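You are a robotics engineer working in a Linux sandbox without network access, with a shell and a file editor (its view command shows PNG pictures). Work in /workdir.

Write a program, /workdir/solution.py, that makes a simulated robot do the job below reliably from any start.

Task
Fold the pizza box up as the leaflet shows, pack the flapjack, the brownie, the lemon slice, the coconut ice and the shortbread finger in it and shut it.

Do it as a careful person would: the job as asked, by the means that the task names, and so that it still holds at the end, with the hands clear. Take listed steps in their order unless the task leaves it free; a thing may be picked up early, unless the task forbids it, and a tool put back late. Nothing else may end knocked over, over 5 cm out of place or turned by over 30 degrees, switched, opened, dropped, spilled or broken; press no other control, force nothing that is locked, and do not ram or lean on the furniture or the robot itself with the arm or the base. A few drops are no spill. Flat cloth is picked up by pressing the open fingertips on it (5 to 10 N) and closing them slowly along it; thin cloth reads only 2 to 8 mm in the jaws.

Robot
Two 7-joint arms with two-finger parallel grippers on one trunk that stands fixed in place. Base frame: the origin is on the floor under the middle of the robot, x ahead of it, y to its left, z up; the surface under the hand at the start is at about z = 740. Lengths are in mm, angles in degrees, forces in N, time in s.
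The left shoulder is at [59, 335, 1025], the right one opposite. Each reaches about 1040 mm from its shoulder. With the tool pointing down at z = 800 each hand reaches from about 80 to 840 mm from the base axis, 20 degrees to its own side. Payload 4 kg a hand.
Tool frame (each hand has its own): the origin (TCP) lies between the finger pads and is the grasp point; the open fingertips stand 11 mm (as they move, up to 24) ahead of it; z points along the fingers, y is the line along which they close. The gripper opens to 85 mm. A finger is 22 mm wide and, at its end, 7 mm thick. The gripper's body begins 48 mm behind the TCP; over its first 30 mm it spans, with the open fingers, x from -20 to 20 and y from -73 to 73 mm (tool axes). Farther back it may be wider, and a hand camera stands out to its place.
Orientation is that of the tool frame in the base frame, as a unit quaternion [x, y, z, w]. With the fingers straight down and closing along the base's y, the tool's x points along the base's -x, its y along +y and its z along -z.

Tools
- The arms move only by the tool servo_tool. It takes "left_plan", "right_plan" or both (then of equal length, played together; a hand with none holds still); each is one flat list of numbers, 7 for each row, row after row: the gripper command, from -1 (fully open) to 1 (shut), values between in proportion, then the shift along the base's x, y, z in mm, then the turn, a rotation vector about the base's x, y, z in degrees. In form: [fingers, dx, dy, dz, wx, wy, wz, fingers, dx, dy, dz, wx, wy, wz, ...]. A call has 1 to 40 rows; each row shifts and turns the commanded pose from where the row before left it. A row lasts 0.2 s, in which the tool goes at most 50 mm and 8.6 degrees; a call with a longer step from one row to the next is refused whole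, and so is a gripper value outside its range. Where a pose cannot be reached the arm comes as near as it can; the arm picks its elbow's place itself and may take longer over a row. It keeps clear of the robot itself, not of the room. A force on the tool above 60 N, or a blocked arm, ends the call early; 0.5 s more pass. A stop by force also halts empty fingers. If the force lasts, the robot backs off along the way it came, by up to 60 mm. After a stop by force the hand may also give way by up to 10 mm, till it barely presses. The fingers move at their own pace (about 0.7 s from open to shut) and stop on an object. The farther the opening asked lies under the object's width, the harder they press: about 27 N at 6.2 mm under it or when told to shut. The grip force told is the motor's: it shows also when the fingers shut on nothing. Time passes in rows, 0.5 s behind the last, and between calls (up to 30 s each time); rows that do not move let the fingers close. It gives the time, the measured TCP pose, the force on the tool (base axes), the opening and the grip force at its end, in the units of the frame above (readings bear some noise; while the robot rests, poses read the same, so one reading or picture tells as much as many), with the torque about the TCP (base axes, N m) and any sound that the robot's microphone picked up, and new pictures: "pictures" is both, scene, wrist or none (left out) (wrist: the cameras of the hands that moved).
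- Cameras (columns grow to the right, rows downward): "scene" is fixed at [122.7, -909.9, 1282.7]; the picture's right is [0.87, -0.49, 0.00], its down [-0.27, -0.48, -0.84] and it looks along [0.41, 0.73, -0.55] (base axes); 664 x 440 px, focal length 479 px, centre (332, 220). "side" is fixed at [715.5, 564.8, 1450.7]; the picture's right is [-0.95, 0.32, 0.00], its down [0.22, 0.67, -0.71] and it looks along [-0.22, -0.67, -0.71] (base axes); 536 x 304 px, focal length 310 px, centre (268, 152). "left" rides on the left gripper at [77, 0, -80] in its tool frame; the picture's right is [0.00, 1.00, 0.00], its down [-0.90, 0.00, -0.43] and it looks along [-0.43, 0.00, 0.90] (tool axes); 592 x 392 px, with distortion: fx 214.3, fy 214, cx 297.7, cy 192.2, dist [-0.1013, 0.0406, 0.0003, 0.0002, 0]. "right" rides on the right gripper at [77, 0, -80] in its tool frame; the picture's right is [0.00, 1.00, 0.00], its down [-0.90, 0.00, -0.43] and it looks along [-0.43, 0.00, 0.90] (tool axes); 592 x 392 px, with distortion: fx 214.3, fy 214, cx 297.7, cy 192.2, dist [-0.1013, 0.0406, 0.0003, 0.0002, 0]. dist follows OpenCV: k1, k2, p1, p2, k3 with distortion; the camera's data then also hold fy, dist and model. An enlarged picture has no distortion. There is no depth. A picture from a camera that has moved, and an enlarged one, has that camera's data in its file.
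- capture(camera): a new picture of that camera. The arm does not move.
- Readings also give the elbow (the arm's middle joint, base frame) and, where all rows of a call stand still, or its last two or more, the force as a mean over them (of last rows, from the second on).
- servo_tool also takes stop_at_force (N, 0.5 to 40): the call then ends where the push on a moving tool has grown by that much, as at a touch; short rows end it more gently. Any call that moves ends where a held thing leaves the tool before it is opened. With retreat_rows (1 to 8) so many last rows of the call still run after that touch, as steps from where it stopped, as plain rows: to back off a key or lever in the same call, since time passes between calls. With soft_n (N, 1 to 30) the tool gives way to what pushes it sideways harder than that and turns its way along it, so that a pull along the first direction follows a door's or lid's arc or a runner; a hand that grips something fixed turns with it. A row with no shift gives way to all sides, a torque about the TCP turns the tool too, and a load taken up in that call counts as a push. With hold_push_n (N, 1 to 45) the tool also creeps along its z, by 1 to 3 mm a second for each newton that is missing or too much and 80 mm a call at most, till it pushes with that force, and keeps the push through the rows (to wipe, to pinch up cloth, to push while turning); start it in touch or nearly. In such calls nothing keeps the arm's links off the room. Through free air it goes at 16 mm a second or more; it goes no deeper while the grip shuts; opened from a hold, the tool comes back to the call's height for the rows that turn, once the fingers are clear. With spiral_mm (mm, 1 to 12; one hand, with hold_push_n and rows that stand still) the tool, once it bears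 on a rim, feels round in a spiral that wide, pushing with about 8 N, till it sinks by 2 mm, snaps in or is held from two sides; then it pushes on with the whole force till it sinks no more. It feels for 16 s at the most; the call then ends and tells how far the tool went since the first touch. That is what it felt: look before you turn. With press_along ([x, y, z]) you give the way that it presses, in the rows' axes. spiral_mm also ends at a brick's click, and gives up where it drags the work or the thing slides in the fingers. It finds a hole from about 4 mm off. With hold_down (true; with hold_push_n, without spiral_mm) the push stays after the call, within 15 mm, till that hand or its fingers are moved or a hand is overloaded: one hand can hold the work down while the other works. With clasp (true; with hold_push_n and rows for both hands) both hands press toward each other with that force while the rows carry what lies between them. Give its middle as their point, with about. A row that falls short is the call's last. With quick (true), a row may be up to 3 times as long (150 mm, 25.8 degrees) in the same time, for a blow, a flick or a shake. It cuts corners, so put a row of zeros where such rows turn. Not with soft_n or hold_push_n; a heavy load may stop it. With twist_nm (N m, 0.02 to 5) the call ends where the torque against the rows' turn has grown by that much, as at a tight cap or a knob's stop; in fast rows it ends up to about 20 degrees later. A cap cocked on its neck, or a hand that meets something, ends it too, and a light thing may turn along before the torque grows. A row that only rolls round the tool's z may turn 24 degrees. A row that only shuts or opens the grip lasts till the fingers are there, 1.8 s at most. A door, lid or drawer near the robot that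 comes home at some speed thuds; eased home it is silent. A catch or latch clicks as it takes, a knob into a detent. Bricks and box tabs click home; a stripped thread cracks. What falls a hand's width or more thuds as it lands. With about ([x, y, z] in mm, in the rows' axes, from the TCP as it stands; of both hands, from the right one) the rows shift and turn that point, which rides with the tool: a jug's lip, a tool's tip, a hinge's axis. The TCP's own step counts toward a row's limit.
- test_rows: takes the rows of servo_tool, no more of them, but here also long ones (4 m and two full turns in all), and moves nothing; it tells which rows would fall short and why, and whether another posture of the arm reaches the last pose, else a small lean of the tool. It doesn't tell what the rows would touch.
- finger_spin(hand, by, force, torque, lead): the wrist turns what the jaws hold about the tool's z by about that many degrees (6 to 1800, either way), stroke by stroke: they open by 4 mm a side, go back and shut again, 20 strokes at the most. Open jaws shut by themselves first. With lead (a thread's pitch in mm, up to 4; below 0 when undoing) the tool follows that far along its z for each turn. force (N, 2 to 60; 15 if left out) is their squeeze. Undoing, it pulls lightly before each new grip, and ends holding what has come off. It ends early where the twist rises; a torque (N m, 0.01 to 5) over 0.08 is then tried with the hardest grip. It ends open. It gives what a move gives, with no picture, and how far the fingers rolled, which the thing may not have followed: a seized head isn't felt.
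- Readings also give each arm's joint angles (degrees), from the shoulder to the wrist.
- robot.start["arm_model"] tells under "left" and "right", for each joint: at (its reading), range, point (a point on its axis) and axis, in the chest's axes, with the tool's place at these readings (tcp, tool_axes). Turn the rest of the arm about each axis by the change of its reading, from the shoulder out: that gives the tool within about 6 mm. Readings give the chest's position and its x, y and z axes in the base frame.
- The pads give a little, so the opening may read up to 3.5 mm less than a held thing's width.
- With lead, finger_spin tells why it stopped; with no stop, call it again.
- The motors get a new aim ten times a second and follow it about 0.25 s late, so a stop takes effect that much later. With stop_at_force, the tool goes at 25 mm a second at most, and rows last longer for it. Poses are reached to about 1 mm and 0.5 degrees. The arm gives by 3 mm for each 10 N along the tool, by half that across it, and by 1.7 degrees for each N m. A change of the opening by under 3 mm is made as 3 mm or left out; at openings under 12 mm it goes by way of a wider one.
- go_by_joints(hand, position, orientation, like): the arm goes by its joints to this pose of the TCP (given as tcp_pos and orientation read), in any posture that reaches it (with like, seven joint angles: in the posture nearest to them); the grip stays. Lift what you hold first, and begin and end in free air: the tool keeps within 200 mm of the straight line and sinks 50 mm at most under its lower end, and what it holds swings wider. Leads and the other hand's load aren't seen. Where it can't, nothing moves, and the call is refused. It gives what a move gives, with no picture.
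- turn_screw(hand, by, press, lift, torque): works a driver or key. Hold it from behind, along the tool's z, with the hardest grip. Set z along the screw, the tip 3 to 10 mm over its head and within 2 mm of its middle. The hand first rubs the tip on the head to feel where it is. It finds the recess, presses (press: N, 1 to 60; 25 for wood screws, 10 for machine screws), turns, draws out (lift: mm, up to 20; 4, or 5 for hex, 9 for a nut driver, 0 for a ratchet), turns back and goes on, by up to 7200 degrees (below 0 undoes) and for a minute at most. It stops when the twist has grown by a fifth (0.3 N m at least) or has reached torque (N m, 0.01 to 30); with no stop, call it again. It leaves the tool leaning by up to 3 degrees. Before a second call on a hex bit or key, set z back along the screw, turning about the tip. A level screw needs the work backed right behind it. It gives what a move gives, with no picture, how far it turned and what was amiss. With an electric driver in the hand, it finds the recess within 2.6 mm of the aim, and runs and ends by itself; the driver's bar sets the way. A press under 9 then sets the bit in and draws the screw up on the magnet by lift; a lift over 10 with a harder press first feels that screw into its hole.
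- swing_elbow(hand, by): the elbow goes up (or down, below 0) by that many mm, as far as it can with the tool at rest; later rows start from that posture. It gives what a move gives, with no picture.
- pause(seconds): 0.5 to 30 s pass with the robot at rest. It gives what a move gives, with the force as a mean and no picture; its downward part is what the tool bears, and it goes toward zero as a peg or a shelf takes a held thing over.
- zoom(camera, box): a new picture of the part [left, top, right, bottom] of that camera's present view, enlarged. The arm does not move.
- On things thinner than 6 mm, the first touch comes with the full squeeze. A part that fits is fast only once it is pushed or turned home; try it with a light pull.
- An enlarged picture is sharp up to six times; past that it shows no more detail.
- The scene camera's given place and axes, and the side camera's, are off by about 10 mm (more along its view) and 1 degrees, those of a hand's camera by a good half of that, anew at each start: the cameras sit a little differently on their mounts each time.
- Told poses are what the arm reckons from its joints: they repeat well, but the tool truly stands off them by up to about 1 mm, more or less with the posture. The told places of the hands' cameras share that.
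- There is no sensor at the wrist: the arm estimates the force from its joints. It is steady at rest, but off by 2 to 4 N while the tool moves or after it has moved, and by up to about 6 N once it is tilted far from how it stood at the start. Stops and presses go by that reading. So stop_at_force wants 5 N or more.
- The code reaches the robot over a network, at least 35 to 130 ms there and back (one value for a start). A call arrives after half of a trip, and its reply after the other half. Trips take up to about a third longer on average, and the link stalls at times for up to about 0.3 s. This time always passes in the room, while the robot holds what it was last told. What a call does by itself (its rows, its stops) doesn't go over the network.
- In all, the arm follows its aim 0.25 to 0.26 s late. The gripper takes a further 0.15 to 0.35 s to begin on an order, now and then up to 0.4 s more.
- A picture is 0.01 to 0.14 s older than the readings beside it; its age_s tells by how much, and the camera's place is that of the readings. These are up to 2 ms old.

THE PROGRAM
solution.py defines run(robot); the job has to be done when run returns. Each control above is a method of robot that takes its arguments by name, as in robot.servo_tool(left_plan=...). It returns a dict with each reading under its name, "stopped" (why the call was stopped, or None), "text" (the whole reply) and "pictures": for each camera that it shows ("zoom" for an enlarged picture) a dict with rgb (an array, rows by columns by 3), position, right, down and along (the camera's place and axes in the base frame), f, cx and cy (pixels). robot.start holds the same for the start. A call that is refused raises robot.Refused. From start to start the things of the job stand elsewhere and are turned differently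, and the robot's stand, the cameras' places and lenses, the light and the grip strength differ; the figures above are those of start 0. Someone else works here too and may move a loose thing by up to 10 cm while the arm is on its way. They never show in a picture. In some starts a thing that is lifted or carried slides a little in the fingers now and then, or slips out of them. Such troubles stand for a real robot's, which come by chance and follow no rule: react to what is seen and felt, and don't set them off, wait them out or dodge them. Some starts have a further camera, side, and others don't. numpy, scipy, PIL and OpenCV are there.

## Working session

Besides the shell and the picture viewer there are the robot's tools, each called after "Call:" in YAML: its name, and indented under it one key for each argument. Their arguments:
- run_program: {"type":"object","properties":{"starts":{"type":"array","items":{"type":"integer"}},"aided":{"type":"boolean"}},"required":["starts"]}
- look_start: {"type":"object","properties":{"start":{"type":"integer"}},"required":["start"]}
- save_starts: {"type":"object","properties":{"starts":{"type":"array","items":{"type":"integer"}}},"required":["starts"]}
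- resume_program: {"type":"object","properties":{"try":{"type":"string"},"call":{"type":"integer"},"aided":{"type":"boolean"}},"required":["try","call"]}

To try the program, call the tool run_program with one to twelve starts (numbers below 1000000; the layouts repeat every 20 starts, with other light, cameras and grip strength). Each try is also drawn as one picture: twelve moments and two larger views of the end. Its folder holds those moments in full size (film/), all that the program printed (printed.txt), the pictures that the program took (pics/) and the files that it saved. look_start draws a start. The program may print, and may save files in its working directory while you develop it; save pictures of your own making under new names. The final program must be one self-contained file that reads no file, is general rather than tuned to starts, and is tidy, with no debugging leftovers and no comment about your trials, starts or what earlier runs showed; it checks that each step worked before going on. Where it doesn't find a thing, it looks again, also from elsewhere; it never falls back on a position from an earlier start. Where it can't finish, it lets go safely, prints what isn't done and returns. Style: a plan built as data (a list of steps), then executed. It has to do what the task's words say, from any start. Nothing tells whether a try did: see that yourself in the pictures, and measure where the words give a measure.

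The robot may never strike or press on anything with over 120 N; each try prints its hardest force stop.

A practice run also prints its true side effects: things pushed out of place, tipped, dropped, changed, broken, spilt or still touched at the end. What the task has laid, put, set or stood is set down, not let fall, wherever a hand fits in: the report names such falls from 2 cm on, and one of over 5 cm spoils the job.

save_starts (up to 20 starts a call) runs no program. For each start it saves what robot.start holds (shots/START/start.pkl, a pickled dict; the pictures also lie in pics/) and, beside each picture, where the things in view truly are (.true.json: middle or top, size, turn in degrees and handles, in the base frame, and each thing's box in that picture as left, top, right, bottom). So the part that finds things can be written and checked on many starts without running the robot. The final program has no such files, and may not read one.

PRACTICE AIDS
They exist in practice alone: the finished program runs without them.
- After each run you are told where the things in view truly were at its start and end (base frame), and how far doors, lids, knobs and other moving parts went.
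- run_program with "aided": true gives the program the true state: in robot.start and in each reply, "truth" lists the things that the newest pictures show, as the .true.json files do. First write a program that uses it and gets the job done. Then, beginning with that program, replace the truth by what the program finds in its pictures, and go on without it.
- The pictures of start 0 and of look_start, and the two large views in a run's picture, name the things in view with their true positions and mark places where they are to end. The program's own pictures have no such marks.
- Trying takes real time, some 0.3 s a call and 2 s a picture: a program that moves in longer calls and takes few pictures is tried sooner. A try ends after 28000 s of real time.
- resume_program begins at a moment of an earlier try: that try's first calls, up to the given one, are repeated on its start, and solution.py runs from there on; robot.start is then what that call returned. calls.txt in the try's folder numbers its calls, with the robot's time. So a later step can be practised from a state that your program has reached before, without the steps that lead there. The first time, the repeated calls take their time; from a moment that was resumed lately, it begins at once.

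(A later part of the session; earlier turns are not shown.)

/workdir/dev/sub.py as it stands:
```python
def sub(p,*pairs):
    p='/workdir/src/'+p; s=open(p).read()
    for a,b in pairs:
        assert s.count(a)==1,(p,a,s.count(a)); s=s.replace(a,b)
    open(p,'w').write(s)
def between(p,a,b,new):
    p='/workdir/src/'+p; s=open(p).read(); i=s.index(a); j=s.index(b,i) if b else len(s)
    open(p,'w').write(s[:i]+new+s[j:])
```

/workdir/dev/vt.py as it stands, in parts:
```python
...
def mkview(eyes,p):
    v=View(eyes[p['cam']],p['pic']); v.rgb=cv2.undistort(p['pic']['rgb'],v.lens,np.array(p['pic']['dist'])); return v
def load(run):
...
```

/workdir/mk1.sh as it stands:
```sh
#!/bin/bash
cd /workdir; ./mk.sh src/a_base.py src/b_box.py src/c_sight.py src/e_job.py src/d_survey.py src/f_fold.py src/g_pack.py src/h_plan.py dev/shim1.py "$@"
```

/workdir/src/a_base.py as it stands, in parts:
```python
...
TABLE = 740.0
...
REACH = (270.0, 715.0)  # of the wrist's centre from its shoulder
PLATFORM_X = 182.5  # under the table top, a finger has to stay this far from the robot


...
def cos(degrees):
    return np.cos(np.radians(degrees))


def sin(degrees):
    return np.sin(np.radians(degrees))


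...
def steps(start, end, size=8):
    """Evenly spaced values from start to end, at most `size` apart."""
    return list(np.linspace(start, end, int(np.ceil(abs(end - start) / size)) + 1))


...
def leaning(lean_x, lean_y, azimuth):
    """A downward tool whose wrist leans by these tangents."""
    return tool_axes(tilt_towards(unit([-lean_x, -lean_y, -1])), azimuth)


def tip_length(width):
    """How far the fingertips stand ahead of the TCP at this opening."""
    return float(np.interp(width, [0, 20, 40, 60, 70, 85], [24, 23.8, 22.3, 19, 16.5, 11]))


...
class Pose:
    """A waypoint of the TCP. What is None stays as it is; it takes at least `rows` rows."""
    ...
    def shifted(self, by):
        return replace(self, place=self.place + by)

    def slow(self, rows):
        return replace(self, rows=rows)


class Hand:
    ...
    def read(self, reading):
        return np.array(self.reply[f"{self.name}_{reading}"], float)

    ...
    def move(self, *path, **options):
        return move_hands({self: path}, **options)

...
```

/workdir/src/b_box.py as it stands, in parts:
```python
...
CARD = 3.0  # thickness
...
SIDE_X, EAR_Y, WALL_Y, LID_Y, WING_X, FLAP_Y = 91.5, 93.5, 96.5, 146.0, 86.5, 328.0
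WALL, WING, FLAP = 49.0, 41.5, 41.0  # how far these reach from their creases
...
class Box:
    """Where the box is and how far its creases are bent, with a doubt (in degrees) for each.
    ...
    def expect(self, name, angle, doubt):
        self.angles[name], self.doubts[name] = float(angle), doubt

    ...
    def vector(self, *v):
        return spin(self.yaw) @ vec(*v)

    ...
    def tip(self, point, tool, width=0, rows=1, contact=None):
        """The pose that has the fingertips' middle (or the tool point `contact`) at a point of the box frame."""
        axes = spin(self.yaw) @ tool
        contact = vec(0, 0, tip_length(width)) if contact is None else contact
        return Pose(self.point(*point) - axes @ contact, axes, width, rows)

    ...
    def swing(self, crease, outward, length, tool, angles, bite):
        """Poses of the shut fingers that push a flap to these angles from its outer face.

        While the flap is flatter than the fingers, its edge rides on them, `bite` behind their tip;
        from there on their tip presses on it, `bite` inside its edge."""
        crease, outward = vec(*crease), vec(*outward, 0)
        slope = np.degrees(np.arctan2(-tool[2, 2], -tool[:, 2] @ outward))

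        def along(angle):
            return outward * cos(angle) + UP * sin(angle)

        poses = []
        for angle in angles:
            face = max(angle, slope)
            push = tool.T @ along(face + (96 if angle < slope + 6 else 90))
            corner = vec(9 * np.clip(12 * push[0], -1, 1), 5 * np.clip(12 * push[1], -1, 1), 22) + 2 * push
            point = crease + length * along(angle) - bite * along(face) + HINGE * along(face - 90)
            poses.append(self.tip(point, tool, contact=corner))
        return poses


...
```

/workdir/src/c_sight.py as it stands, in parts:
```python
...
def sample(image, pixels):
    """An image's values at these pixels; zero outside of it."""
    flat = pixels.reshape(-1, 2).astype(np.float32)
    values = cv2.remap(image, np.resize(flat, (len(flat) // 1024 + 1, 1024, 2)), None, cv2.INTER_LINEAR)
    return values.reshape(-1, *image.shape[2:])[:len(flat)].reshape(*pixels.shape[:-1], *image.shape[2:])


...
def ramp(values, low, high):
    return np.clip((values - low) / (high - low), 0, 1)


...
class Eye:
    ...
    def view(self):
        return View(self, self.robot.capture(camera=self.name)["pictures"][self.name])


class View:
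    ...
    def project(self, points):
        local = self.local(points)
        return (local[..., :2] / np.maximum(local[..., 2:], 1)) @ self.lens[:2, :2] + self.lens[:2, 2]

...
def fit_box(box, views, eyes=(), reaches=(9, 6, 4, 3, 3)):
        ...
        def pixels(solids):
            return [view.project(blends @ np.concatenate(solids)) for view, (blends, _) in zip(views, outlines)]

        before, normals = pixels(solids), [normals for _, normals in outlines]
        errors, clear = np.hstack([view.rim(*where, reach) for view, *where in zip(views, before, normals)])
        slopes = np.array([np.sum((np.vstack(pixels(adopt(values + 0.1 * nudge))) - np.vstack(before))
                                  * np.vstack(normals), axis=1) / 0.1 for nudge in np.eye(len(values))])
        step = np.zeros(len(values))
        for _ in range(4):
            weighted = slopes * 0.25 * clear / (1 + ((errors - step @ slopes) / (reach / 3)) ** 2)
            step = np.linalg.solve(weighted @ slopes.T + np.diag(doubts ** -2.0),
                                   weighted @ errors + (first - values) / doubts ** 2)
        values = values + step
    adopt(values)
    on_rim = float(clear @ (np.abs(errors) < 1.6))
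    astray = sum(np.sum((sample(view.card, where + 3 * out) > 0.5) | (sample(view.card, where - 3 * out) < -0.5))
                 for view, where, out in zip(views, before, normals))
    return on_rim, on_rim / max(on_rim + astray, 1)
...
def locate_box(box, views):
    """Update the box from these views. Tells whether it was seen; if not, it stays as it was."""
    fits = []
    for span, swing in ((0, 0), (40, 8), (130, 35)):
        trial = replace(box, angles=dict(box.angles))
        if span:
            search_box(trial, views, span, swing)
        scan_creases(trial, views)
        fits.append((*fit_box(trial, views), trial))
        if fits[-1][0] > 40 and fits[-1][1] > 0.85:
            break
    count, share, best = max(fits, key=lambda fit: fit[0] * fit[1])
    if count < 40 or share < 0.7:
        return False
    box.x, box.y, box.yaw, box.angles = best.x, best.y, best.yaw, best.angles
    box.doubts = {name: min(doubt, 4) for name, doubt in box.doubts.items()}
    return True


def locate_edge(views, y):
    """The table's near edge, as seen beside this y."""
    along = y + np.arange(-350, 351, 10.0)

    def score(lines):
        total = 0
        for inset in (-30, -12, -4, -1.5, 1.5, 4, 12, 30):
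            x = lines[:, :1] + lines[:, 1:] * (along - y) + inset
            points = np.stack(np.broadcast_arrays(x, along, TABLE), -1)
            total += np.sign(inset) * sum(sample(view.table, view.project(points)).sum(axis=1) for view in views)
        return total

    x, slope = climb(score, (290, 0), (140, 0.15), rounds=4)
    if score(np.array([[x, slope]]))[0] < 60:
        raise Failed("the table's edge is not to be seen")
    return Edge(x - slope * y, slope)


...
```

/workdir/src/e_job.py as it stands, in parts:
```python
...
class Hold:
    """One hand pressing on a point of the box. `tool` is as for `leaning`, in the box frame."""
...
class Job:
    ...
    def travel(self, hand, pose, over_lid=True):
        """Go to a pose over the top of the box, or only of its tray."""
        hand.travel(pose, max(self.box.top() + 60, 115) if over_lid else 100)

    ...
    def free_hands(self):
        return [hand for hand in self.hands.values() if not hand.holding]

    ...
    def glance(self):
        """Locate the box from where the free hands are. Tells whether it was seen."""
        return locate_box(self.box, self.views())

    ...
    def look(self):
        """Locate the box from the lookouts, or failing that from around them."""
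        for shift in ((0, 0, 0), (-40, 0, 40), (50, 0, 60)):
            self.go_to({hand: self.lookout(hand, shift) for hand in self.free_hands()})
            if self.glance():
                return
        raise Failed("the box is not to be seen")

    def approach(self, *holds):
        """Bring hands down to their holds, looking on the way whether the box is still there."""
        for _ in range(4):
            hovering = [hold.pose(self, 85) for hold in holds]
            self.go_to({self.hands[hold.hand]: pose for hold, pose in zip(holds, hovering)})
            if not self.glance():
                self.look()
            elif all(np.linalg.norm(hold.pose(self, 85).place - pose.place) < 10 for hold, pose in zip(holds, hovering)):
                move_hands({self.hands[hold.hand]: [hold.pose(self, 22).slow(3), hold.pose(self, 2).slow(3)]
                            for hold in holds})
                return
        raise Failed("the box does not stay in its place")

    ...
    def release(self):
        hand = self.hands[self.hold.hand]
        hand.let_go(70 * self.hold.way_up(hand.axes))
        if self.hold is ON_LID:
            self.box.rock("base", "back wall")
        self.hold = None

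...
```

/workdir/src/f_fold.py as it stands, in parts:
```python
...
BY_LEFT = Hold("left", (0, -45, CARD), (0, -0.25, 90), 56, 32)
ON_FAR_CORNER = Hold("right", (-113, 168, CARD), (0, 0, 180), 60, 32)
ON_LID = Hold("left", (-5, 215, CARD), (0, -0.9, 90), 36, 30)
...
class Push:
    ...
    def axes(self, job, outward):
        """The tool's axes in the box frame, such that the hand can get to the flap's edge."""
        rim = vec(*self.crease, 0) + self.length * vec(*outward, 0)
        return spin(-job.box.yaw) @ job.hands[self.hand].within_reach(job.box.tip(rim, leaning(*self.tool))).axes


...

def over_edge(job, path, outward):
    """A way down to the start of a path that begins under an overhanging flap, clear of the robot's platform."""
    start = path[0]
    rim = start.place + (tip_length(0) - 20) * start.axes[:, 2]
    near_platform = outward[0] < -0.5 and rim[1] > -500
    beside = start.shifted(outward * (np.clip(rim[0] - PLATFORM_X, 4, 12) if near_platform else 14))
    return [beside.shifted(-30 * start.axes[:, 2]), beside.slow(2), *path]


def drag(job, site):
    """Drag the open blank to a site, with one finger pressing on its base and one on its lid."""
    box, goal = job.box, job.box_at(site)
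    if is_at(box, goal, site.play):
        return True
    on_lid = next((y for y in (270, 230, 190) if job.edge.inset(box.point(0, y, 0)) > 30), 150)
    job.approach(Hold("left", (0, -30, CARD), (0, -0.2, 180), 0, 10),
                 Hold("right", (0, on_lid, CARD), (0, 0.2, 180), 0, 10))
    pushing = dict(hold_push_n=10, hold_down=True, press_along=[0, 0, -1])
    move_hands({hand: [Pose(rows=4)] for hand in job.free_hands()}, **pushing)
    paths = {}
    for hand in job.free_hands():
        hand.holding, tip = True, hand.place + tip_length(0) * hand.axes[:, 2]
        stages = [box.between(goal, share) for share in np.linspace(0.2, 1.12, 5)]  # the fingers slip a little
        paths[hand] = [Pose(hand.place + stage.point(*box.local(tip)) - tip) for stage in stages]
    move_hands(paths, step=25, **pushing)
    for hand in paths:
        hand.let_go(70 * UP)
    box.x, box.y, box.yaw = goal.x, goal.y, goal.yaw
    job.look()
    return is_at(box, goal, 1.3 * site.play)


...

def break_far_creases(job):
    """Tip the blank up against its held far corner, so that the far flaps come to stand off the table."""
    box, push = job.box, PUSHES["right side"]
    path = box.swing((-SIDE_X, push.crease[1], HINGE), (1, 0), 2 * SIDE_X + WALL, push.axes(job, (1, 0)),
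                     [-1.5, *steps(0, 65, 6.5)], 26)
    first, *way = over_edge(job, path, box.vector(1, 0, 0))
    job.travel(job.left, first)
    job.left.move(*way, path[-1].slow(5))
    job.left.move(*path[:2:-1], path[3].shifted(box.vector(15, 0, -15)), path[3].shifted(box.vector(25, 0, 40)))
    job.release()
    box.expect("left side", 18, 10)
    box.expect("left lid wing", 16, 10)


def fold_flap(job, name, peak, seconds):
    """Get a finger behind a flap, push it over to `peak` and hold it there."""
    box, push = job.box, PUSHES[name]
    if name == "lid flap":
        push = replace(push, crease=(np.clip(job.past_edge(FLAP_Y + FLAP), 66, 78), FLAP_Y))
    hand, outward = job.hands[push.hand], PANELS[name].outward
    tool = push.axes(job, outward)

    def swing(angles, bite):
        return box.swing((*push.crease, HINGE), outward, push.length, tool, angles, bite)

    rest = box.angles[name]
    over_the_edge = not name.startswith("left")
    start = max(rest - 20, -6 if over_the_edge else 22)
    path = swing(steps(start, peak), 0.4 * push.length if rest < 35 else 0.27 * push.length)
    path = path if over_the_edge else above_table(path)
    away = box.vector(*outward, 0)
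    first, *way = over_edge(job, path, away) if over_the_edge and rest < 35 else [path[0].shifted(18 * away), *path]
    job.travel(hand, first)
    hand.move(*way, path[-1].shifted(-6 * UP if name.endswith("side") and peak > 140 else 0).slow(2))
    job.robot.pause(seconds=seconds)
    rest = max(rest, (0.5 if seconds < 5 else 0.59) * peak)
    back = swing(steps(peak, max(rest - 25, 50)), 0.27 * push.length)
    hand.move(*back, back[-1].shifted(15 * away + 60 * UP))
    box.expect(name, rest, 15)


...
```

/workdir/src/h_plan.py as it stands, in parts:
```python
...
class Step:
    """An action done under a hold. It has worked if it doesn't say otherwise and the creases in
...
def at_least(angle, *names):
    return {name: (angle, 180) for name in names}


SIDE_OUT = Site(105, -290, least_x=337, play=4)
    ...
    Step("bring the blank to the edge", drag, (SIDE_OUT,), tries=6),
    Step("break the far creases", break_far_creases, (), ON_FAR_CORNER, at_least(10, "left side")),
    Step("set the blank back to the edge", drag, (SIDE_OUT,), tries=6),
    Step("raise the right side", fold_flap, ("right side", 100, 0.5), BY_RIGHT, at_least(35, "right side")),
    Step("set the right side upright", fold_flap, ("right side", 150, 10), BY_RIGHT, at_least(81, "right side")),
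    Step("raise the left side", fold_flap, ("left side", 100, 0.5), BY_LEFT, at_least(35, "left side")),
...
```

```bash
cd /workdir
python3 - <<'E'
exec(open('/workdir/dev/sub.py').read())
sub('a_base.py',("PLATFORM_X = 182.5  # under the table top, a finger has to stay this far from the robot\n","PLATFORM = (235.0, -500.0)  # short of this x and y, the robot's platform keeps a finger from going deep\n"))
between('f_fold.py','def over_edge','def drag','''def over_edge(path, outward):
    """This path, which starts under an overhanging flap, with the way down past the flap's edge."""
    x, y, _ = path[0].place + tip_length(0) * path[0].axes[:, 2]
    cramped = x < PLATFORM[0] and y > PLATFORM[1]
    if cramped:
        path = [pose.shifted(pose.axes[:, 2] * min((TABLE - 12 - pose.place[2]) / pose.axes[2, 2] - tip_length(0), 0))
                for pose in path]
    beside = path[0].shifted(outward * (8 if cramped else 14))
    return [beside.shifted(-30 * beside.axes[:, 2]), beside.slow(2), *path]


''')
sub('f_fold.py',("over_edge(job, path, box.vector(1, 0, 0))","over_edge(path, box.vector(1, 0, 0))"),("over_edge(job, path, away)","over_edge(path, away)"),
('''        stages = [box.between(goal, share) for share in np.linspace(0.2, 1.12, 5)]  # the fingers slip a little
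''',''),
('''    paths = {}
    for hand in job.free_hands():
''','''    # The fingers slip a little, and the arms' give is taken out by a last run along the edge.
    end = box.between(goal, 1.08)
    stages = [box.between(replace(end, y=end.y - 30), share) for share in np.linspace(0.25, 1, 4)] + [replace(end, y=end.y + 6)]
    paths = {}
    for hand in job.free_hands():
'''))
sub('c_sight.py',('''            total += np.sign(inset) * sum(sample(view.table, view.project(points)).sum(axis=1) for view in views)
''','''            total += np.sign(inset) * sum(sample(top, view.project(points)).sum(axis=1) for view, top in zip(views, tops))
'''),('''    along = y + np.arange(-350, 351, 10.0)
''','''    along = y + np.arange(-350, 351, 10.0)
    tops = [view.table * ramp(view.colour[..., 2], -0.9, -0.4) for view in views]
'''))
E
cat > /tmp/v.py <<'E'
exec(open('/workdir/dev/vt.py').read())
for run in ('039_start18','039_start17','039_start0'):
    D,eyes=load(run); V=[mkview(eyes,p) for p in D['pics'][2:6]]; b=Box(**D['states'][12]['box']); e=locate_edge(V,b.y); print(round(e.x-290*e.slope,1),round(e.slope,4))
E
python3 /tmp/v.py; ./mk1.sh
```

```text
221.6 -0.0108
222.0 -0.0108
371.9 -0.0033
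```

Call:
run_program:
  starts: [18,0]
  aided: true

```text
start 18: the program ran to its end; ended at 152 s after 83 calls; force stops 0; side effects: none; picture: runs/042_start18/film.png
truly, at the start (base frame, mm): pizza box middle [403.0, -225.0, 741.0], turned 178.0 degrees; flapjack middle [342.0, 68.0, 749.0], turned -125.0 degrees; pizza box inside top [403.0, -226.0, 743.0], turned 178.0 degrees; brownie middle [510.0, 254.0, 750.0], turned -6.0 degrees; lemon slice middle [380.0, 163.0, 750.0], turned -110.0 degrees; coconut ice middle [308.0, 254.0, 750.0], turned -76.0 degrees; shortbread finger middle [484.0, 134.0, 748.0], turned 51.0 degrees; pizza box front wall middle [407.0, -104.0, 741.0], turned to -0.0 degrees (shut 90.0, open 0.0); pizza box wall top middle [408.0, -77.0, 741.0], turned to -0.0 degrees (shut 90.0, open 0.0); pizza box left front ear middle [523.0, -107.0, 741.0], turned to -0.0 degrees (shut 90.0, open 0.0); pizza box inner wall middle [410.0, -50.0, 741.0], turned to 0.0 degrees (shut 90.0, open 0.0); pizza box left side middle [518.0, -229.0, 741.0], turned to 0.0 degrees (shut 90.0, open 0.0); pizza box right front ear middle [292.0, -98.0, 741.0], turned to -0.0 degrees (shut 90.0, open 0.0); pizza box right side middle [287.0, -220.0, 741.0], turned to 0.0 degrees (shut 90.0, open 0.0); box leaflet middle [743.0, -140.0, 873.0], turned -96.0 degrees; pizza box back wall middle [398.0, -345.0, 741.0], turned to -0.0 degrees (shut 90.0, open 0.0)
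truly, at the end (base frame, mm): pizza box middle [358.0, -286.0, 742.0], turned 177.0 degrees; flapjack middle [342.0, 68.0, 749.0], turned -125.0 degrees; pizza box inside top [358.0, -288.0, 743.0], turned 177.0 degrees; brownie middle [510.0, 254.0, 750.0], turned -6.0 degrees; lemon slice middle [380.0, 163.0, 750.0], turned -110.0 degrees; coconut ice middle [308.0, 254.0, 750.0], turned -76.0 degrees; shortbread finger middle [484.0, 134.0, 748.0], turned 51.0 degrees; pizza box wall top middle [366.0, -139.0, 742.0], turned to -0.1 degrees (shut 90.0, open 0.0); pizza box inner wall middle [367.0, -112.0, 742.0], turned to -0.1 degrees (shut 90.0, open 0.0); pizza box front wall middle [364.0, -166.0, 742.0], turned to -0.1 degrees (shut 90.0, open 0.0); pizza box back wall middle [351.0, -407.0, 742.0], turned to 0.0 degrees (shut 90.0, open 0.0); pizza box lid middle [345.0, -522.0, 742.0], turned to 0.0 degrees (shut 90.0, open 0.0); pizza box right front ear middle [249.0, -158.0, 742.0], turned to -0.1 degrees (shut 90.0, open 0.0); pizza box right back ear middle [236.0, -400.0, 742.0], turned to 0.4 degrees (shut 90.0, open 0.0); pizza box right lid wing middle [239.0, -520.0, 742.0], turned to 0.1 degrees (shut 90.0, open 0.0); pizza box left front ear middle [480.0, -170.0, 742.0], turned to 0.0 degrees (shut 90.0, open 0.0)
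truly, parts that move: pizza box front wall turns from 90 (shut) to 0 (open) degrees: -0 at the start, -0.1 to 0.1 on the way, -0.1 at the end; pizza box wall top turns from 90 (shut) to 0 (open) degrees: -0 at the start, -0.1 to -0 on the way, -0.1 at the end; pizza box left front ear turns from 90 (shut) to 0 (open) degrees: -0 at the start, -0 to -0 on the way, 0 at the end; pizza box inner wall turns from 90 (shut) to 0 (open) degrees: 0 at the start, -0.1 to 0 on the way, -0.1 at the end; pizza box left side turns from 90 (shut) to 0 (open) degrees: 0 at the start, 0 to 0 on the way, 0 at the end; pizza box right front ear turns from 90 (shut) to 0 (open) degrees: -0 at the start, -0.1 to -0 on the way, -0.1 at the end; pizza box right side turns from 90 (shut) to 0 (open) degrees: 0 at the start, 0 to 1.3 on the way, 1.3 at the end; pizza box back wall turns from 90 (shut) to 0 (open) degrees: -0 at the start, -0 to 0.1 on the way, 0 at the end
Could not break the far creases: it did not come out right.
Not done: break the far creases; set the blank back to the edge; raise the right side; set the right side upright; raise the left side; set the left side upright; fold the back ears in; fold the front ears in; bring the front panels over the edge; raise the front wall; roll the inner wall down and lock it; bring the lid's wing over the edge; press the back ears home; raise the back wall; fold the left wing; fold the right wing; raise the lid's flap; fold the lid's flap over; slide the box back onto the table; pack the flapjack; pack the brownie; pack the lemon slice; pack the coconut ice; pack the shortbread finger; bring the box between the hands; shut the lid

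start 0: the program ran to its end; ended at 449 s after 345 calls; force stops 0; side effects: none; picture: runs/042_start0/film.png
truly, at the start (base frame, mm): pizza box middle [543.0, -259.0, 741.0], turned 143.0 degrees; flapjack middle [649.0, 249.0, 749.0], turned 63.0 degrees; pizza box inside top [542.0, -260.0, 743.0], turned 143.0 degrees; brownie middle [488.0, 184.0, 750.0], turned 104.0 degrees; lemon slice middle [507.0, 18.0, 750.0], turned -170.0 degrees; coconut ice middle [630.0, 157.0, 750.0], turned -179.0 degrees; shortbread finger middle [676.0, 99.0, 748.0], turned 16.0 degrees; pizza box right side middle [450.0, -190.0, 741.0], turned to 0.0 degrees (shut 90.0, open 0.0); pizza box back wall middle [471.0, -356.0, 741.0], turned to -0.0 degrees (shut 90.0, open 0.0); pizza box right back ear middle [379.0, -287.0, 741.0], turned to 0.0 degrees (shut 90.0, open 0.0); pizza box front wall middle [615.0, -162.0, 741.0], turned to -0.0 degrees (shut 90.0, open 0.0); pizza box right front ear middle [523.0, -92.0, 741.0], turned to -0.0 degrees (shut 90.0, open 0.0); pizza box left side middle [636.0, -328.0, 741.0], turned to -0.0 degrees (shut 90.0, open 0.0); pizza box wall top middle [632.0, -140.0, 741.0], turned to -0.0 degrees (shut 90.0, open 0.0); pizza box left back ear middle [564.0, -424.0, 741.0], turned to 0.0 degrees (shut 90.0, open 0.0); pizza box inner wall middle [648.0, -118.0, 741.0], turned to 0.0 degrees (shut 90.0, open 0.0)
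truly, at the end (base frame, mm): pizza box middle [524.0, -261.0, 742.0], turned 168.0 degrees; flapjack middle [649.0, 249.0, 749.0], turned 63.0 degrees; pizza box inside top [524.0, -263.0, 743.0], turned 168.0 degrees; brownie middle [488.0, 184.0, 750.0], turned 104.0 degrees; lemon slice middle [507.0, 18.0, 750.0], turned -170.0 degrees; coconut ice middle [630.0, 157.0, 750.0], turned -179.0 degrees; shortbread finger middle [676.0, 99.0, 748.0], turned 16.0 degrees; pizza box wall top middle [555.0, -116.0, 742.0], turned to 0.5 degrees (shut 90.0, open 0.0); pizza box inner wall middle [560.0, -90.0, 742.0], turned to 0.5 degrees (shut 90.0, open 0.0); pizza box front wall middle [549.0, -143.0, 742.0], turned to 0.1 degrees (shut 90.0, open 0.0); pizza box lid middle [476.0, -492.0, 745.0], turned to 2.6 degrees (shut 90.0, open 0.0); pizza box back wall middle [499.0, -379.0, 742.0], turned to -0.7 degrees (shut 90.0, open 0.0); pizza box right front ear middle [436.0, -118.0, 742.0], turned to 0.1 degrees (shut 90.0, open 0.0); pizza box right lid wing middle [371.0, -474.0, 745.0], turned to 0.0 degrees (shut 90.0, open 0.0); pizza box right back ear middle [387.0, -355.0, 743.0], turned to 0.8 degrees (shut 90.0, open 0.0); pizza box left back ear middle [612.0, -402.0, 749.0], turned to 5.4 degrees (shut 90.0, open 0.0)
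truly, parts that move: pizza box right side turns from 90 (shut) to 0 (open) degrees: 0 at the start, 0 to 5.5 on the way, 0.8 at the end; pizza box back wall turns from 90 (shut) to 0 (open) degrees: -0 at the start, -0.7 to 14.5 on the way, -0.7 at the end; pizza box right back ear turns from 90 (shut) to 0 (open) degrees: 0 at the start, 0 to 0.8 on the way, 0.8 at the end; pizza box front wall turns from 90 (shut) to 0 (open) degrees: -0 at the start, -0 to 0.1 on the way, 0.1 at the end; pizza box right front ear turns from 90 (shut) to 0 (open) degrees: -0 at the start, -0.6 to 0.1 on the way, 0.1 at the end; pizza box left side turns from 90 (shut) to 0 (open) degrees: -0 at the start, -0 to 17.4 on the way, 9.9 at the end; pizza box wall top turns from 90 (shut) to 0 (open) degrees: -0 at the start, -0 to 0.5 on the way, 0.5 at the end; pizza box left back ear turns from 90 (shut) to 0 (open) degrees: 0 at the start, 0 to 24.2 on the way, 5.4 at the end
Could not set the blank back to the edge: the box does not stay in its place.
Not done: set the blank back to the edge; raise the right side; set the right side upright; raise the left side; set the left side upright; fold the back ears in; fold the front ears in; bring the front panels over the edge; raise the front wall; roll the inner wall down and lock it; bring the lid's wing over the edge; press the back ears home; raise the back wall; fold the left wing; fold the right wing; raise the lid's flap; fold the lid's flap over; slide the box back onto the table; pack the flapjack; pack the brownie; pack the lemon slice; pack the coconut ice; pack the shortbread finger; bring the box between the hands; shut the lid
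```

```bash
cd /workdir; cut -c1-190 runs/042_start18/log.txt | sed -n 6,30p; echo; cut -c1-190 runs/042_start0/log.txt | sed -n 6,32p
```

```text
bring the blank to the edge @18
   [33] box 342,-288/179.8 d=[ 5.  2. -1.] q=565/0.99 
break the far creases @33
   [49] box 346,-287/179.0 d=[ 5.  1. -1.] q=569/0.99  LS=1 LW=0(-0)
   [65] box 352,-286/178.1 d=[ 6.  1. -1.] q=571/0.99  LS=1 LW=-0(-0)
   [81] box 357,-285/177.1 d=[ 6.  1. -1.] q=565/0.99  LS=2 LW=0
   WITHDRAW it did not come out right
end 83 151.6 real 199

bring the blank to the edge @18
   [33] box 493,-284/167.9 d=[ 16.   6. -12.] q=510/0.98 
   [48] box 484,-288/177.2 d=[ 7.  2. -3.] q=552/0.98 
   [63] box 480,-289/179.5 d=[ 3.  1. -1.] q=550/0.98 
break the far creases @63
   [79] box 524,-261/168.4 d=[ 44.  28. -11.] q=347/0.88  LS=16 LW=15(7)
set the blank back to the edge @79
   [85] LOST 524,-261/168.4 d=[0. 0. 0.] q=237/0.68 
   [89] box 524,-261/168.4 d=[ 0. -0. -0.] q=458/0.84 
   [95] LOST 524,-261/168.4 d=[0. 0. 0.] q=226/0.69 
   [99] box 524,-261/168.4 d=[0. 0. 0.] q=451/0.84 
   [105] LOST 524,-261/168.4 d=[0. 0. 0.] q=224/0.67 
   [109] box 524,-261/168.4 d=[-0. -0. -0.] q=450/0.84 
   [115] LOST 524,-261/168.4 d=[0. 0. 0.] q=236/0.69 
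   [119] box 524,-261/168.4 d=[ 0.  0. -0.] q=450/0.84 
   WITHDRAW the box does not stay in its place
   [123] box 524,-261/168.4 d=[0. 0. 0.] q=451/0.84 
   [129] LOST 524,-261/168.4 d=[0. 0. 0.] q=231/0.69 
   [139] LOST 524,-261/168.4 d=[0. 0. 0.] q=238/0.69 
   [143] box 524,-261/168.3 d=[ 0.  0. -0.] q=448/0.84 
   [149] LOST 524,-261/168.3 d=[0. 0. 0.] q=230/0.68 
   [159] LOST 525,-261/168.4 d=[0. 0. 0.] q=233/0.69 
   WITHDRAW the box does not stay in its place
   [173] LOST 525,-261/168.4 d=[0. 0. 0.] q=233/0.69 
   [177] box 524,-261/168.4 d=[-0.  0. -0.] q=452/0.84 
   [183] LOST 524,-261/168.4 d=[0. 0. 0.] q=236/0.69 
   [187] box 524,-261/168.4 d=[ 0. -0. -0.] q=451/0.85 
```

```bash
cd /workdir
python3 - <<'E'
exec(open('/workdir/dev/sub.py').read())
between('f_fold.py','def break_far_creases','def fold_flap','''def break_far_creases(job):
    """Tip the blank up by its raised side, against its held far flaps, so that these come to stand off the table."""
    box, hand, tool = job.box, job.left, leaning(0, -0.3, 90)

    def jaws(tipped, width=0, out=0, rows=1):
        return box.tip((2 * SIDE_X * cos(tipped) - SIDE_X + out, -10, 24 + 2 * SIDE_X * sin(tipped)), tool, width, rows)

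    job.travel(hand, jaws(0, 66, WALL / 2 * cos(box.angles["right side"])))
    hand.move(jaws(0, rows=6), Pose(rows=3))
    hand.move(*map(jaws, steps(0, 62, 6)), Pose(rows=10), *map(jaws, steps(62, 26, 6)))
    hand.move(jaws(24, 66, 8, rows=5), Pose(rows=2))
    hand.move(Pose(hand.place + box.vector(10, -20, 60)))
    job.release()
    box.expect("right side", box.angles["right side"], 15)
    box.expect("left side", 22, 10)
    box.expect("left lid wing", 20, 10)


''')
sub('f_fold.py',('Hold("right", (-113, 168, CARD), (0, 0, 180), 60, 32)','Hold("right", (-111, 130, CARD), (-0.1, 0, 180), 76, 32)'))
sub('b_box.py',('''        While the flap is flatter than the fingers, its edge rides on them, `bite` behind their tip;
        from there on their tip presses on it, `bite` inside its edge."""''','''        While the flap is flatter than the fingers, its edge rides on them, `bite` behind their tip and
        pressed a little so as not to slip; from there on their tip pushes it, `bite` inside its edge."""'''),
('''            poses.append(self.tip(point, tool, contact=corner))''','''            poses.append(self.tip(point - 3 * (1 - angle / face) * outward, tool, contact=corner))'''))
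sub('f_fold.py',("outward * (8 if cramped else 14)","outward * (11 if cramped else 17)"))
sub('h_plan.py',('''    Step("break the far creases", break_far_creases, (), ON_FAR_CORNER, at_least(10, "left side")),
    Step("set the blank back to the edge", drag, (SIDE_OUT,), tries=6),
''',''),('''    Step("set the right side upright"''','''    Step("break the far creases", break_far_creases, (), ON_FAR_CORNER, at_least(12, "left side", "left lid wing")),
    Step("set the right side upright"'''))
sub('e_job.py',('''        for _ in range(4):
            hovering''','''        for attempt in range(5):
            hovering'''),("            if not self.glance():\n                self.look()\n            elif all(","            if not self.glance() and attempt % 2 == 0:\n                self.look()\n            elif all("))
sub('c_sight.py',('''    for span, swing in ((0, 0), (40, 8), (130, 35)):
        trial = replace(box, angles=dict(box.angles))
''','''    for span, swing, doubt in ((0, 0, 1.5), (40, 8, 1.5), (130, 35, 1.5), (0, 0, 10)):
        doubts = {name: max(known, doubt * (name != "base")) for name, known in box.doubts.items()}
        trial = replace(box, angles=dict(box.angles), doubts=doubts)
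'''))
E
./mk1.sh
```

```text
(no output)
```

Call:
run_program:
  starts: [18,0]
  aided: true

```text
start 18: the program ran to its end; ended at 904 s after 477 calls; force stops 0; side effects: none; picture: runs/043_start18/film.png
truly, at the start (base frame, mm): pizza box middle [403.0, -225.0, 741.0], turned 178.0 degrees; flapjack middle [342.0, 68.0, 749.0], turned -125.0 degrees; pizza box inside top [403.0, -226.0, 743.0], turned 178.0 degrees; brownie middle [510.0, 254.0, 750.0], turned -6.0 degrees; lemon slice middle [380.0, 163.0, 750.0], turned -110.0 degrees; coconut ice middle [308.0, 254.0, 750.0], turned -76.0 degrees; shortbread finger middle [484.0, 134.0, 748.0], turned 51.0 degrees; pizza box front wall middle [407.0, -104.0, 741.0], turned to -0.0 degrees (shut 90.0, open 0.0); pizza box wall top middle [408.0, -77.0, 741.0], turned to -0.0 degrees (shut 90.0, open 0.0); pizza box left front ear middle [523.0, -107.0, 741.0], turned to -0.0 degrees (shut 90.0, open 0.0); pizza box inner wall middle [410.0, -50.0, 741.0], turned to 0.0 degrees (shut 90.0, open 0.0); pizza box left side middle [518.0, -229.0, 741.0], turned to 0.0 degrees (shut 90.0, open 0.0); pizza box right front ear middle [292.0, -98.0, 741.0], turned to -0.0 degrees (shut 90.0, open 0.0); pizza box right side middle [287.0, -220.0, 741.0], turned to 0.0 degrees (shut 90.0, open 0.0); box leaflet middle [743.0, -140.0, 873.0], turned -96.0 degrees; pizza box back wall middle [398.0, -345.0, 741.0], turned to -0.0 degrees (shut 90.0, open 0.0)
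truly, at the end (base frame, mm): pizza box middle [435.0, -202.0, 741.0], turned -174.0 degrees; flapjack middle [475.0, -233.0, 752.0], turned -82.0 degrees; pizza box inside top [436.0, -204.0, 743.0], turned -174.0 degrees; brownie middle [406.0, -250.0, 753.0], turned 0.0 degrees; lemon slice middle [470.0, -168.0, 753.0], turned -85.0 degrees; coconut ice middle [397.0, -158.0, 753.0], turned 5.0 degrees; shortbread finger middle [401.0, -206.0, 751.0], turned -175.0 degrees; pizza box lid flap middle [448.0, -326.0, 957.0], turned to 102.8 degrees (shut 90.0, open 0.0); pizza box left lid wing middle [552.0, -320.0, 873.0], turned to 23.9 degrees (shut 90.0, open 0.0); pizza box right lid wing middle [350.0, -333.0, 873.0], turned to 54.5 degrees (shut 90.0, open 0.0); pizza box lid middle [449.0, -338.0, 869.0], turned to 36.5 degrees (shut 90.0, open 0.0); pizza box left side middle [529.0, -193.0, 766.0], turned to 84.2 degrees (shut 90.0, open 0.0); pizza box left back ear middle [511.0, -285.0, 768.0], turned to 96.0 degrees (shut 90.0, open 0.0); pizza box right side middle [339.0, -212.0, 765.0], turned to 76.0 degrees (shut 90.0, open 0.0); pizza box right back ear middle [374.0, -300.0, 771.0], turned to 94.6 degrees (shut 90.0, open 0.0); pizza box back wall middle [447.0, -314.0, 760.0], turned to 48.6 degrees (shut 90.0, open 0.0)
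truly, parts that move: pizza box front wall turns from 90 (shut) to 0 (open) degrees: -0 at the start, -0 to 92.6 on the way, 14.5 at the end; pizza box wall top turns from 90 (shut) to 0 (open) degrees: -0 at the start, -0.1 to 97.4 on the way, 48.9 at the end; pizza box left front ear turns from 90 (shut) to 0 (open) degrees: -0 at the start, -27.9 to 147.5 on the way, 83.5 at the end; pizza box inner wall turns from 90 (shut) to 0 (open) degrees: 0 at the start, -0.1 to 107.8 on the way, 56.5 at the end; pizza box left side turns from 90 (shut) to 0 (open) degrees: 0 at the start, 0 to 146.4 on the way, 84.2 at the end; pizza box right front ear turns from 90 (shut) to 0 (open) degrees: -0 at the start, -19.6 to 146.2 on the way, 82.3 at the end; pizza box right side turns from 90 (shut) to 0 (open) degrees: 0 at the start, 0 to 143.1 on the way, 76 at the end; pizza box back wall turns from 90 (shut) to 0 (open) degrees: -0 at the start, -0 to 91 on the way, 48.6 at the end
Could not shut the lid: the left hand fell short of its goal.
Not done: shut the lid

start 0: the program ran to its end; ended at 878 s after 476 calls; force stops 0; side effects: wj flapjack broken; picture: runs/043_start0/film.png
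truly, at the start (base frame, mm): pizza box middle [543.0, -259.0, 741.0], turned 143.0 degrees; flapjack middle [649.0, 249.0, 749.0], turned 63.0 degrees; pizza box inside top [542.0, -260.0, 743.0], turned 143.0 degrees; brownie middle [488.0, 184.0, 750.0], turned 104.0 degrees; lemon slice middle [507.0, 18.0, 750.0], turned -170.0 degrees; coconut ice middle [630.0, 157.0, 750.0], turned -179.0 degrees; shortbread finger middle [676.0, 99.0, 748.0], turned 16.0 degrees; pizza box right side middle [450.0, -190.0, 741.0], turned to 0.0 degrees (shut 90.0, open 0.0); pizza box back wall middle [471.0, -356.0, 741.0], turned to -0.0 degrees (shut 90.0, open 0.0); pizza box right back ear middle [379.0, -287.0, 741.0], turned to 0.0 degrees (shut 90.0, open 0.0); pizza box front wall middle [615.0, -162.0, 741.0], turned to -0.0 degrees (shut 90.0, open 0.0); pizza box right front ear middle [523.0, -92.0, 741.0], turned to -0.0 degrees (shut 90.0, open 0.0); pizza box left side middle [636.0, -328.0, 741.0], turned to -0.0 degrees (shut 90.0, open 0.0); pizza box wall top middle [632.0, -140.0, 741.0], turned to -0.0 degrees (shut 90.0, open 0.0); pizza box left back ear middle [564.0, -424.0, 741.0], turned to 0.0 degrees (shut 90.0, open 0.0); pizza box inner wall middle [648.0, -118.0, 741.0], turned to 0.0 degrees (shut 90.0, open 0.0)
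truly, at the end (base frame, mm): pizza box middle [474.0, -197.0, 741.0], turned -178.0 degrees; flapjack middle [512.0, -239.0, 752.0], turned 92.0 degrees; pizza box inside top [474.0, -199.0, 743.0], turned -178.0 degrees; brownie middle [441.0, -253.0, 753.0], turned 92.0 degrees; lemon slice middle [510.0, -162.0, 753.0], turned 92.0 degrees; coconut ice middle [437.0, -146.0, 753.0], turned -178.0 degrees; shortbread finger middle [438.0, -198.0, 751.0], turned 2.0 degrees; pizza box wall top middle [471.0, -104.0, 790.0], turned to 80.9 degrees (shut 90.0, open 0.0); pizza box left lid wing middle [578.0, -389.0, 844.0], turned to 56.5 degrees (shut 90.0, open 0.0); pizza box left side middle [566.0, -194.0, 766.0], turned to 89.0 degrees (shut 90.0, open 0.0); pizza box left back ear middle [542.0, -286.0, 766.0], turned to 95.6 degrees (shut 90.0, open 0.0); pizza box front wall middle [471.0, -101.0, 766.0], turned to 89.5 degrees (shut 90.0, open 0.0); pizza box inner wall middle [471.0, -108.0, 767.0], turned to 98.1 degrees (shut 90.0, open 0.0); pizza box right front ear middle [408.0, -106.0, 766.0], turned to 89.6 degrees (shut 90.0, open 0.0); pizza box lid middle [481.0, -401.0, 831.0], turned to 9.1 degrees (shut 90.0, open 0.0); pizza box left front ear middle [534.0, -102.0, 766.0], turned to 89.6 degrees (shut 90.0, open 0.0)
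truly, parts that move: pizza box right side turns from 90 (shut) to 0 (open) degrees: 0 at the start, 0 to 143.4 on the way, 88.8 at the end; pizza box back wall turns from 90 (shut) to 0 (open) degrees: -0 at the start, -0.9 to 90.7 on the way, 90.7 at the end; pizza box right back ear turns from 90 (shut) to 0 (open) degrees: 0 at the start, -20.4 to 166 on the way, 97.2 at the end; pizza box front wall turns from 90 (shut) to 0 (open) degrees: -0 at the start, -0 to 92.6 on the way, 89.5 at the end; pizza box right front ear turns from 90 (shut) to 0 (open) degrees: -0 at the start, -20.4 to 146.4 on the way, 89.6 at the end; pizza box left side turns from 90 (shut) to 0 (open) degrees: -0 at the start, -0 to 146.1 on the way, 89 at the end; pizza box wall top turns from 90 (shut) to 0 (open) degrees: -0 at the start, -0 to 97.3 on the way, 80.9 at the end; pizza box left back ear turns from 90 (shut) to 0 (open) degrees: 0 at the start, -27.7 to 162.8 on the way, 95.6 at the end
Could not shut the lid: the left hand fell short of its goal.
Not done: shut the lid
```

```bash
cd /workdir; ls; ls runs | tail -8; cat runs/043_start0/log.txt | cut -c1-260
```

```text
dev
keep
last.sh
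lg.sh
m.png
m_left0.png
m_left1.png
m_right0.png
m_right1.png
m_scene0.png
m_scene1.png
mk.sh
mk0.sh
mk1.sh
mkf.sh
mont.py
pics
rs.sh
runs
shots
solution.py
src
start0
summ.py
039_start17
039_start18
040_start18
041_start0
042_start0
042_start18
043_start0
043_start18
find the blank @0
measure the cameras and the table's edge @4
   mounts [ 0.7 -0.2 -0.5  1.2  1.   7. ] [-0.3  0.2  0.7  0.5 -4.6 -6.4] edge 371 -0.0033 box 543,-259/143.5 q=888/0.98 [0.1 0.4 0.4]
find the cakes @12
   [18] cakes co 630,158 m0.9 e1 fl 649,251 m0.9 e2 le 506,18 m1.1 e1 sh 676,100 m1.2 e1 br 487,184 m2.0 e1
bring the blank to the edge @18
   [33] box 494,-285/168.9 d=[ 18.   5. -11.] q=516/0.99 
   [48] box 483,-288/177.2 d=[ 7.  2. -3.] q=557/0.99 
   [63] box 480,-289/179.4 d=[ 4.  1. -1.] q=546/0.98 
raise the right side @63
   [76] box 482,-289/179.2 d=[ 2. -1. -0.] q=224/0.99  RS=51(50)
break the far creases @76
   [101] box 486,-289/177.3 d=[ 5. -0. -2.] q=548/0.98  RS=51 LS=15 LW=1
   [119] box 485,-289/176.7 d=[-1. -1. -0.] q=537/0.98  RS=51 LS=13 LW=9
   [138] box 488,-291/175.3 d=[ 3. -2. -1.] q=540/0.99  RS=52 LS=18 LW=18
set the right side upright @138
   [147] off left 9/0 [ 48.  53. -24.  87.  63.  30. -17.] [-6.8  5.  10.9]
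   [151] box 490,-291/175.5 d=[ 2. -1.  0.] q=214/0.96  RS=85(85)
raise the left side @151
   [163] reach right 528..736
   [169] box 489,-292/175.3 d=[-0. -1. -0.] q=237/0.97  LS=50(50)
set the left side upright @169
   [170] reach right 528..735
   [172] off right 9/1 [-14.  63. -14.  60.   2.  84. 149.] [ 8.4 -2.6  7.9]
   [176] box 489,-293/175.2 d=[ 1. -1. -0.] q=204/0.87  LS=86(87)
fold the back ears in @176
   [185] box 490,-294/175.3 d=[ 0. -1.  0.] q=249/0.94  RB=84(82) LB=82(81)
fold the front ears in @185
   [205] box 490,-293/175.6 d=[1. 0. 0.] q=229/1.00  RF=84(83) LF=83(83)
bring the front panels over the edge @205
   [225] box 430,-257/178.2 d=[10.  0. -2.] q=491/0.99 
   [240] box 423,-257/179.6 d=[ 3.  0. -1.] q=490/0.98 
raise the front wall @240
   [252] box 424,-257/179.9 d=[ 1. -0.  0.] q=235/0.99  FW=39(48) WT=27(26) IW=22
roll the inner wall down and lock it @252
   [271] heard: click, click
bring the lid's wing over the edge @274
press the back ears home @279
   [294] box 425,-258/180.4 d=[ 1. -1.  0.] q=231/0.99  RB=92(98) LB=92(96)
raise the back wall @294
   [300] box 426,-258/180.4 d=[ 0. -0. -0.] q=214/0.99  BW=23
fold the left wing @300
   [314] box 427,-263/179.3 d=[ 2. -5. -1.] q=219/0.95  B=20
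   [321] box 427,-263/179.3 d=[-0. -0. -0.] q=214/0.93  LW=57(57)
fold the right wing @321
   [328] box 427,-265/180.2 d=[-0. -2.  1.] q=215/0.94  RW=58(52)
raise the lid's flap @328
   [335] box 427,-265/180.2 d=[ 0.  0. -0.] q=214/0.94  FL=48(49)
fold the lid's flap over @335
   [342] box 427,-265/180.2 d=[-0.  1.  0.] q=205/0.94  FL=101(103)
slide the box back onto the table @342
   [348] box 426,-244/180.2 d=[-1. 21. -0.] q=446/0.99  BW=24
pack the flapjack @361
   [363] flap misfit 0.71 d=[-1.  -2.5  1. ] err=[-1.  -0.2]
   [367] stop: stopped in row 5 (left hand): the held thing left the tool; the commanded pose is now the 
   [369] stop: stopped in row 5 (left hand): the held thing left the tool; the commanded pose is now the 
   [379] flap misfit 1.52 d=[-0.2  1.  -1.2] err=[-1.1  1.2]
pack the brownie @379
   [381] brow misfit 1.23 d=[-1.2  0.   0. ] err=[-2.  0.]
   [385] stop: stopped in row 5 (left hand): the held thing left the tool; the commanded pose is now the 
   [396] brow misfit 1.60 d=[-1.2  7.  -2.5] err=[-1.6  8.2]
pack the lemon slice @396
   [398] lemo misfit 1.19 d=[-0.5 -1.8 -0.5] err=[-1.2 -1.2]
   [410] lemo misfit 1.48 d=[-0.5  0.   0.5] err=[-1.7  0.3]
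pack the coconut ice @410
   [412] coco misfit 0.87 d=[-0.5 -1.5 -1.2] err=[-1.  -0.8]
   [426] coco misfit 0.95 d=[0.2 0.5 0. ] err=[-1.   0.2]
pack the shortbread finger @426
   [428] shor misfit 1.46 d=[-0.2 -2.  -0.2] err=[ 0. -1.]
   [440] shor misfit 1.33 d=[-1.2 -0.2  0.5] err=[-1.5 -0.7]
bring the box between the hands @440
shut the lid @440
   [452] left hand : row 11 (row 11: the arm would meet the other arm; short by 39.0 mm and 0.0 degrees)
   WITHDRAW the left hand fell short of its goal
   [453] left hand : row 1 (row 1: the arm would meet the other arm; short by 23.0 mm and 0.0 degrees)
   [453] off left 23/0 [71. 43.  2. 58.  6. 74. 37.] [0.1 1.4 0. ]
   [455] off left 23/0 [ 50.  29.  20.  83. -24.  63. -23.] [-1.4  0.2  0.1]
   [459] box 473,-198/181.4 d=[1. 2. 1.] q=415/0.99  BW=34 LID=8(8)
   [471] left hand : row 10 (row 10: the arm would meet the other arm; short by 20.0 mm and 3.0 degrees)
   WITHDRAW the left hand fell short of its goal
   [472] left hand : row 1 (row 1: the arm would meet the other arm; short by 29.0 mm and 0.0 degrees)
   [472] off left 29/0 [78. 40. 18. 67. -6. 67. 46.] [-1.3  0.3 -1.2]
   WITHDRAW the left hand fell short of its goal
end 476 878.1 real 1350
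```

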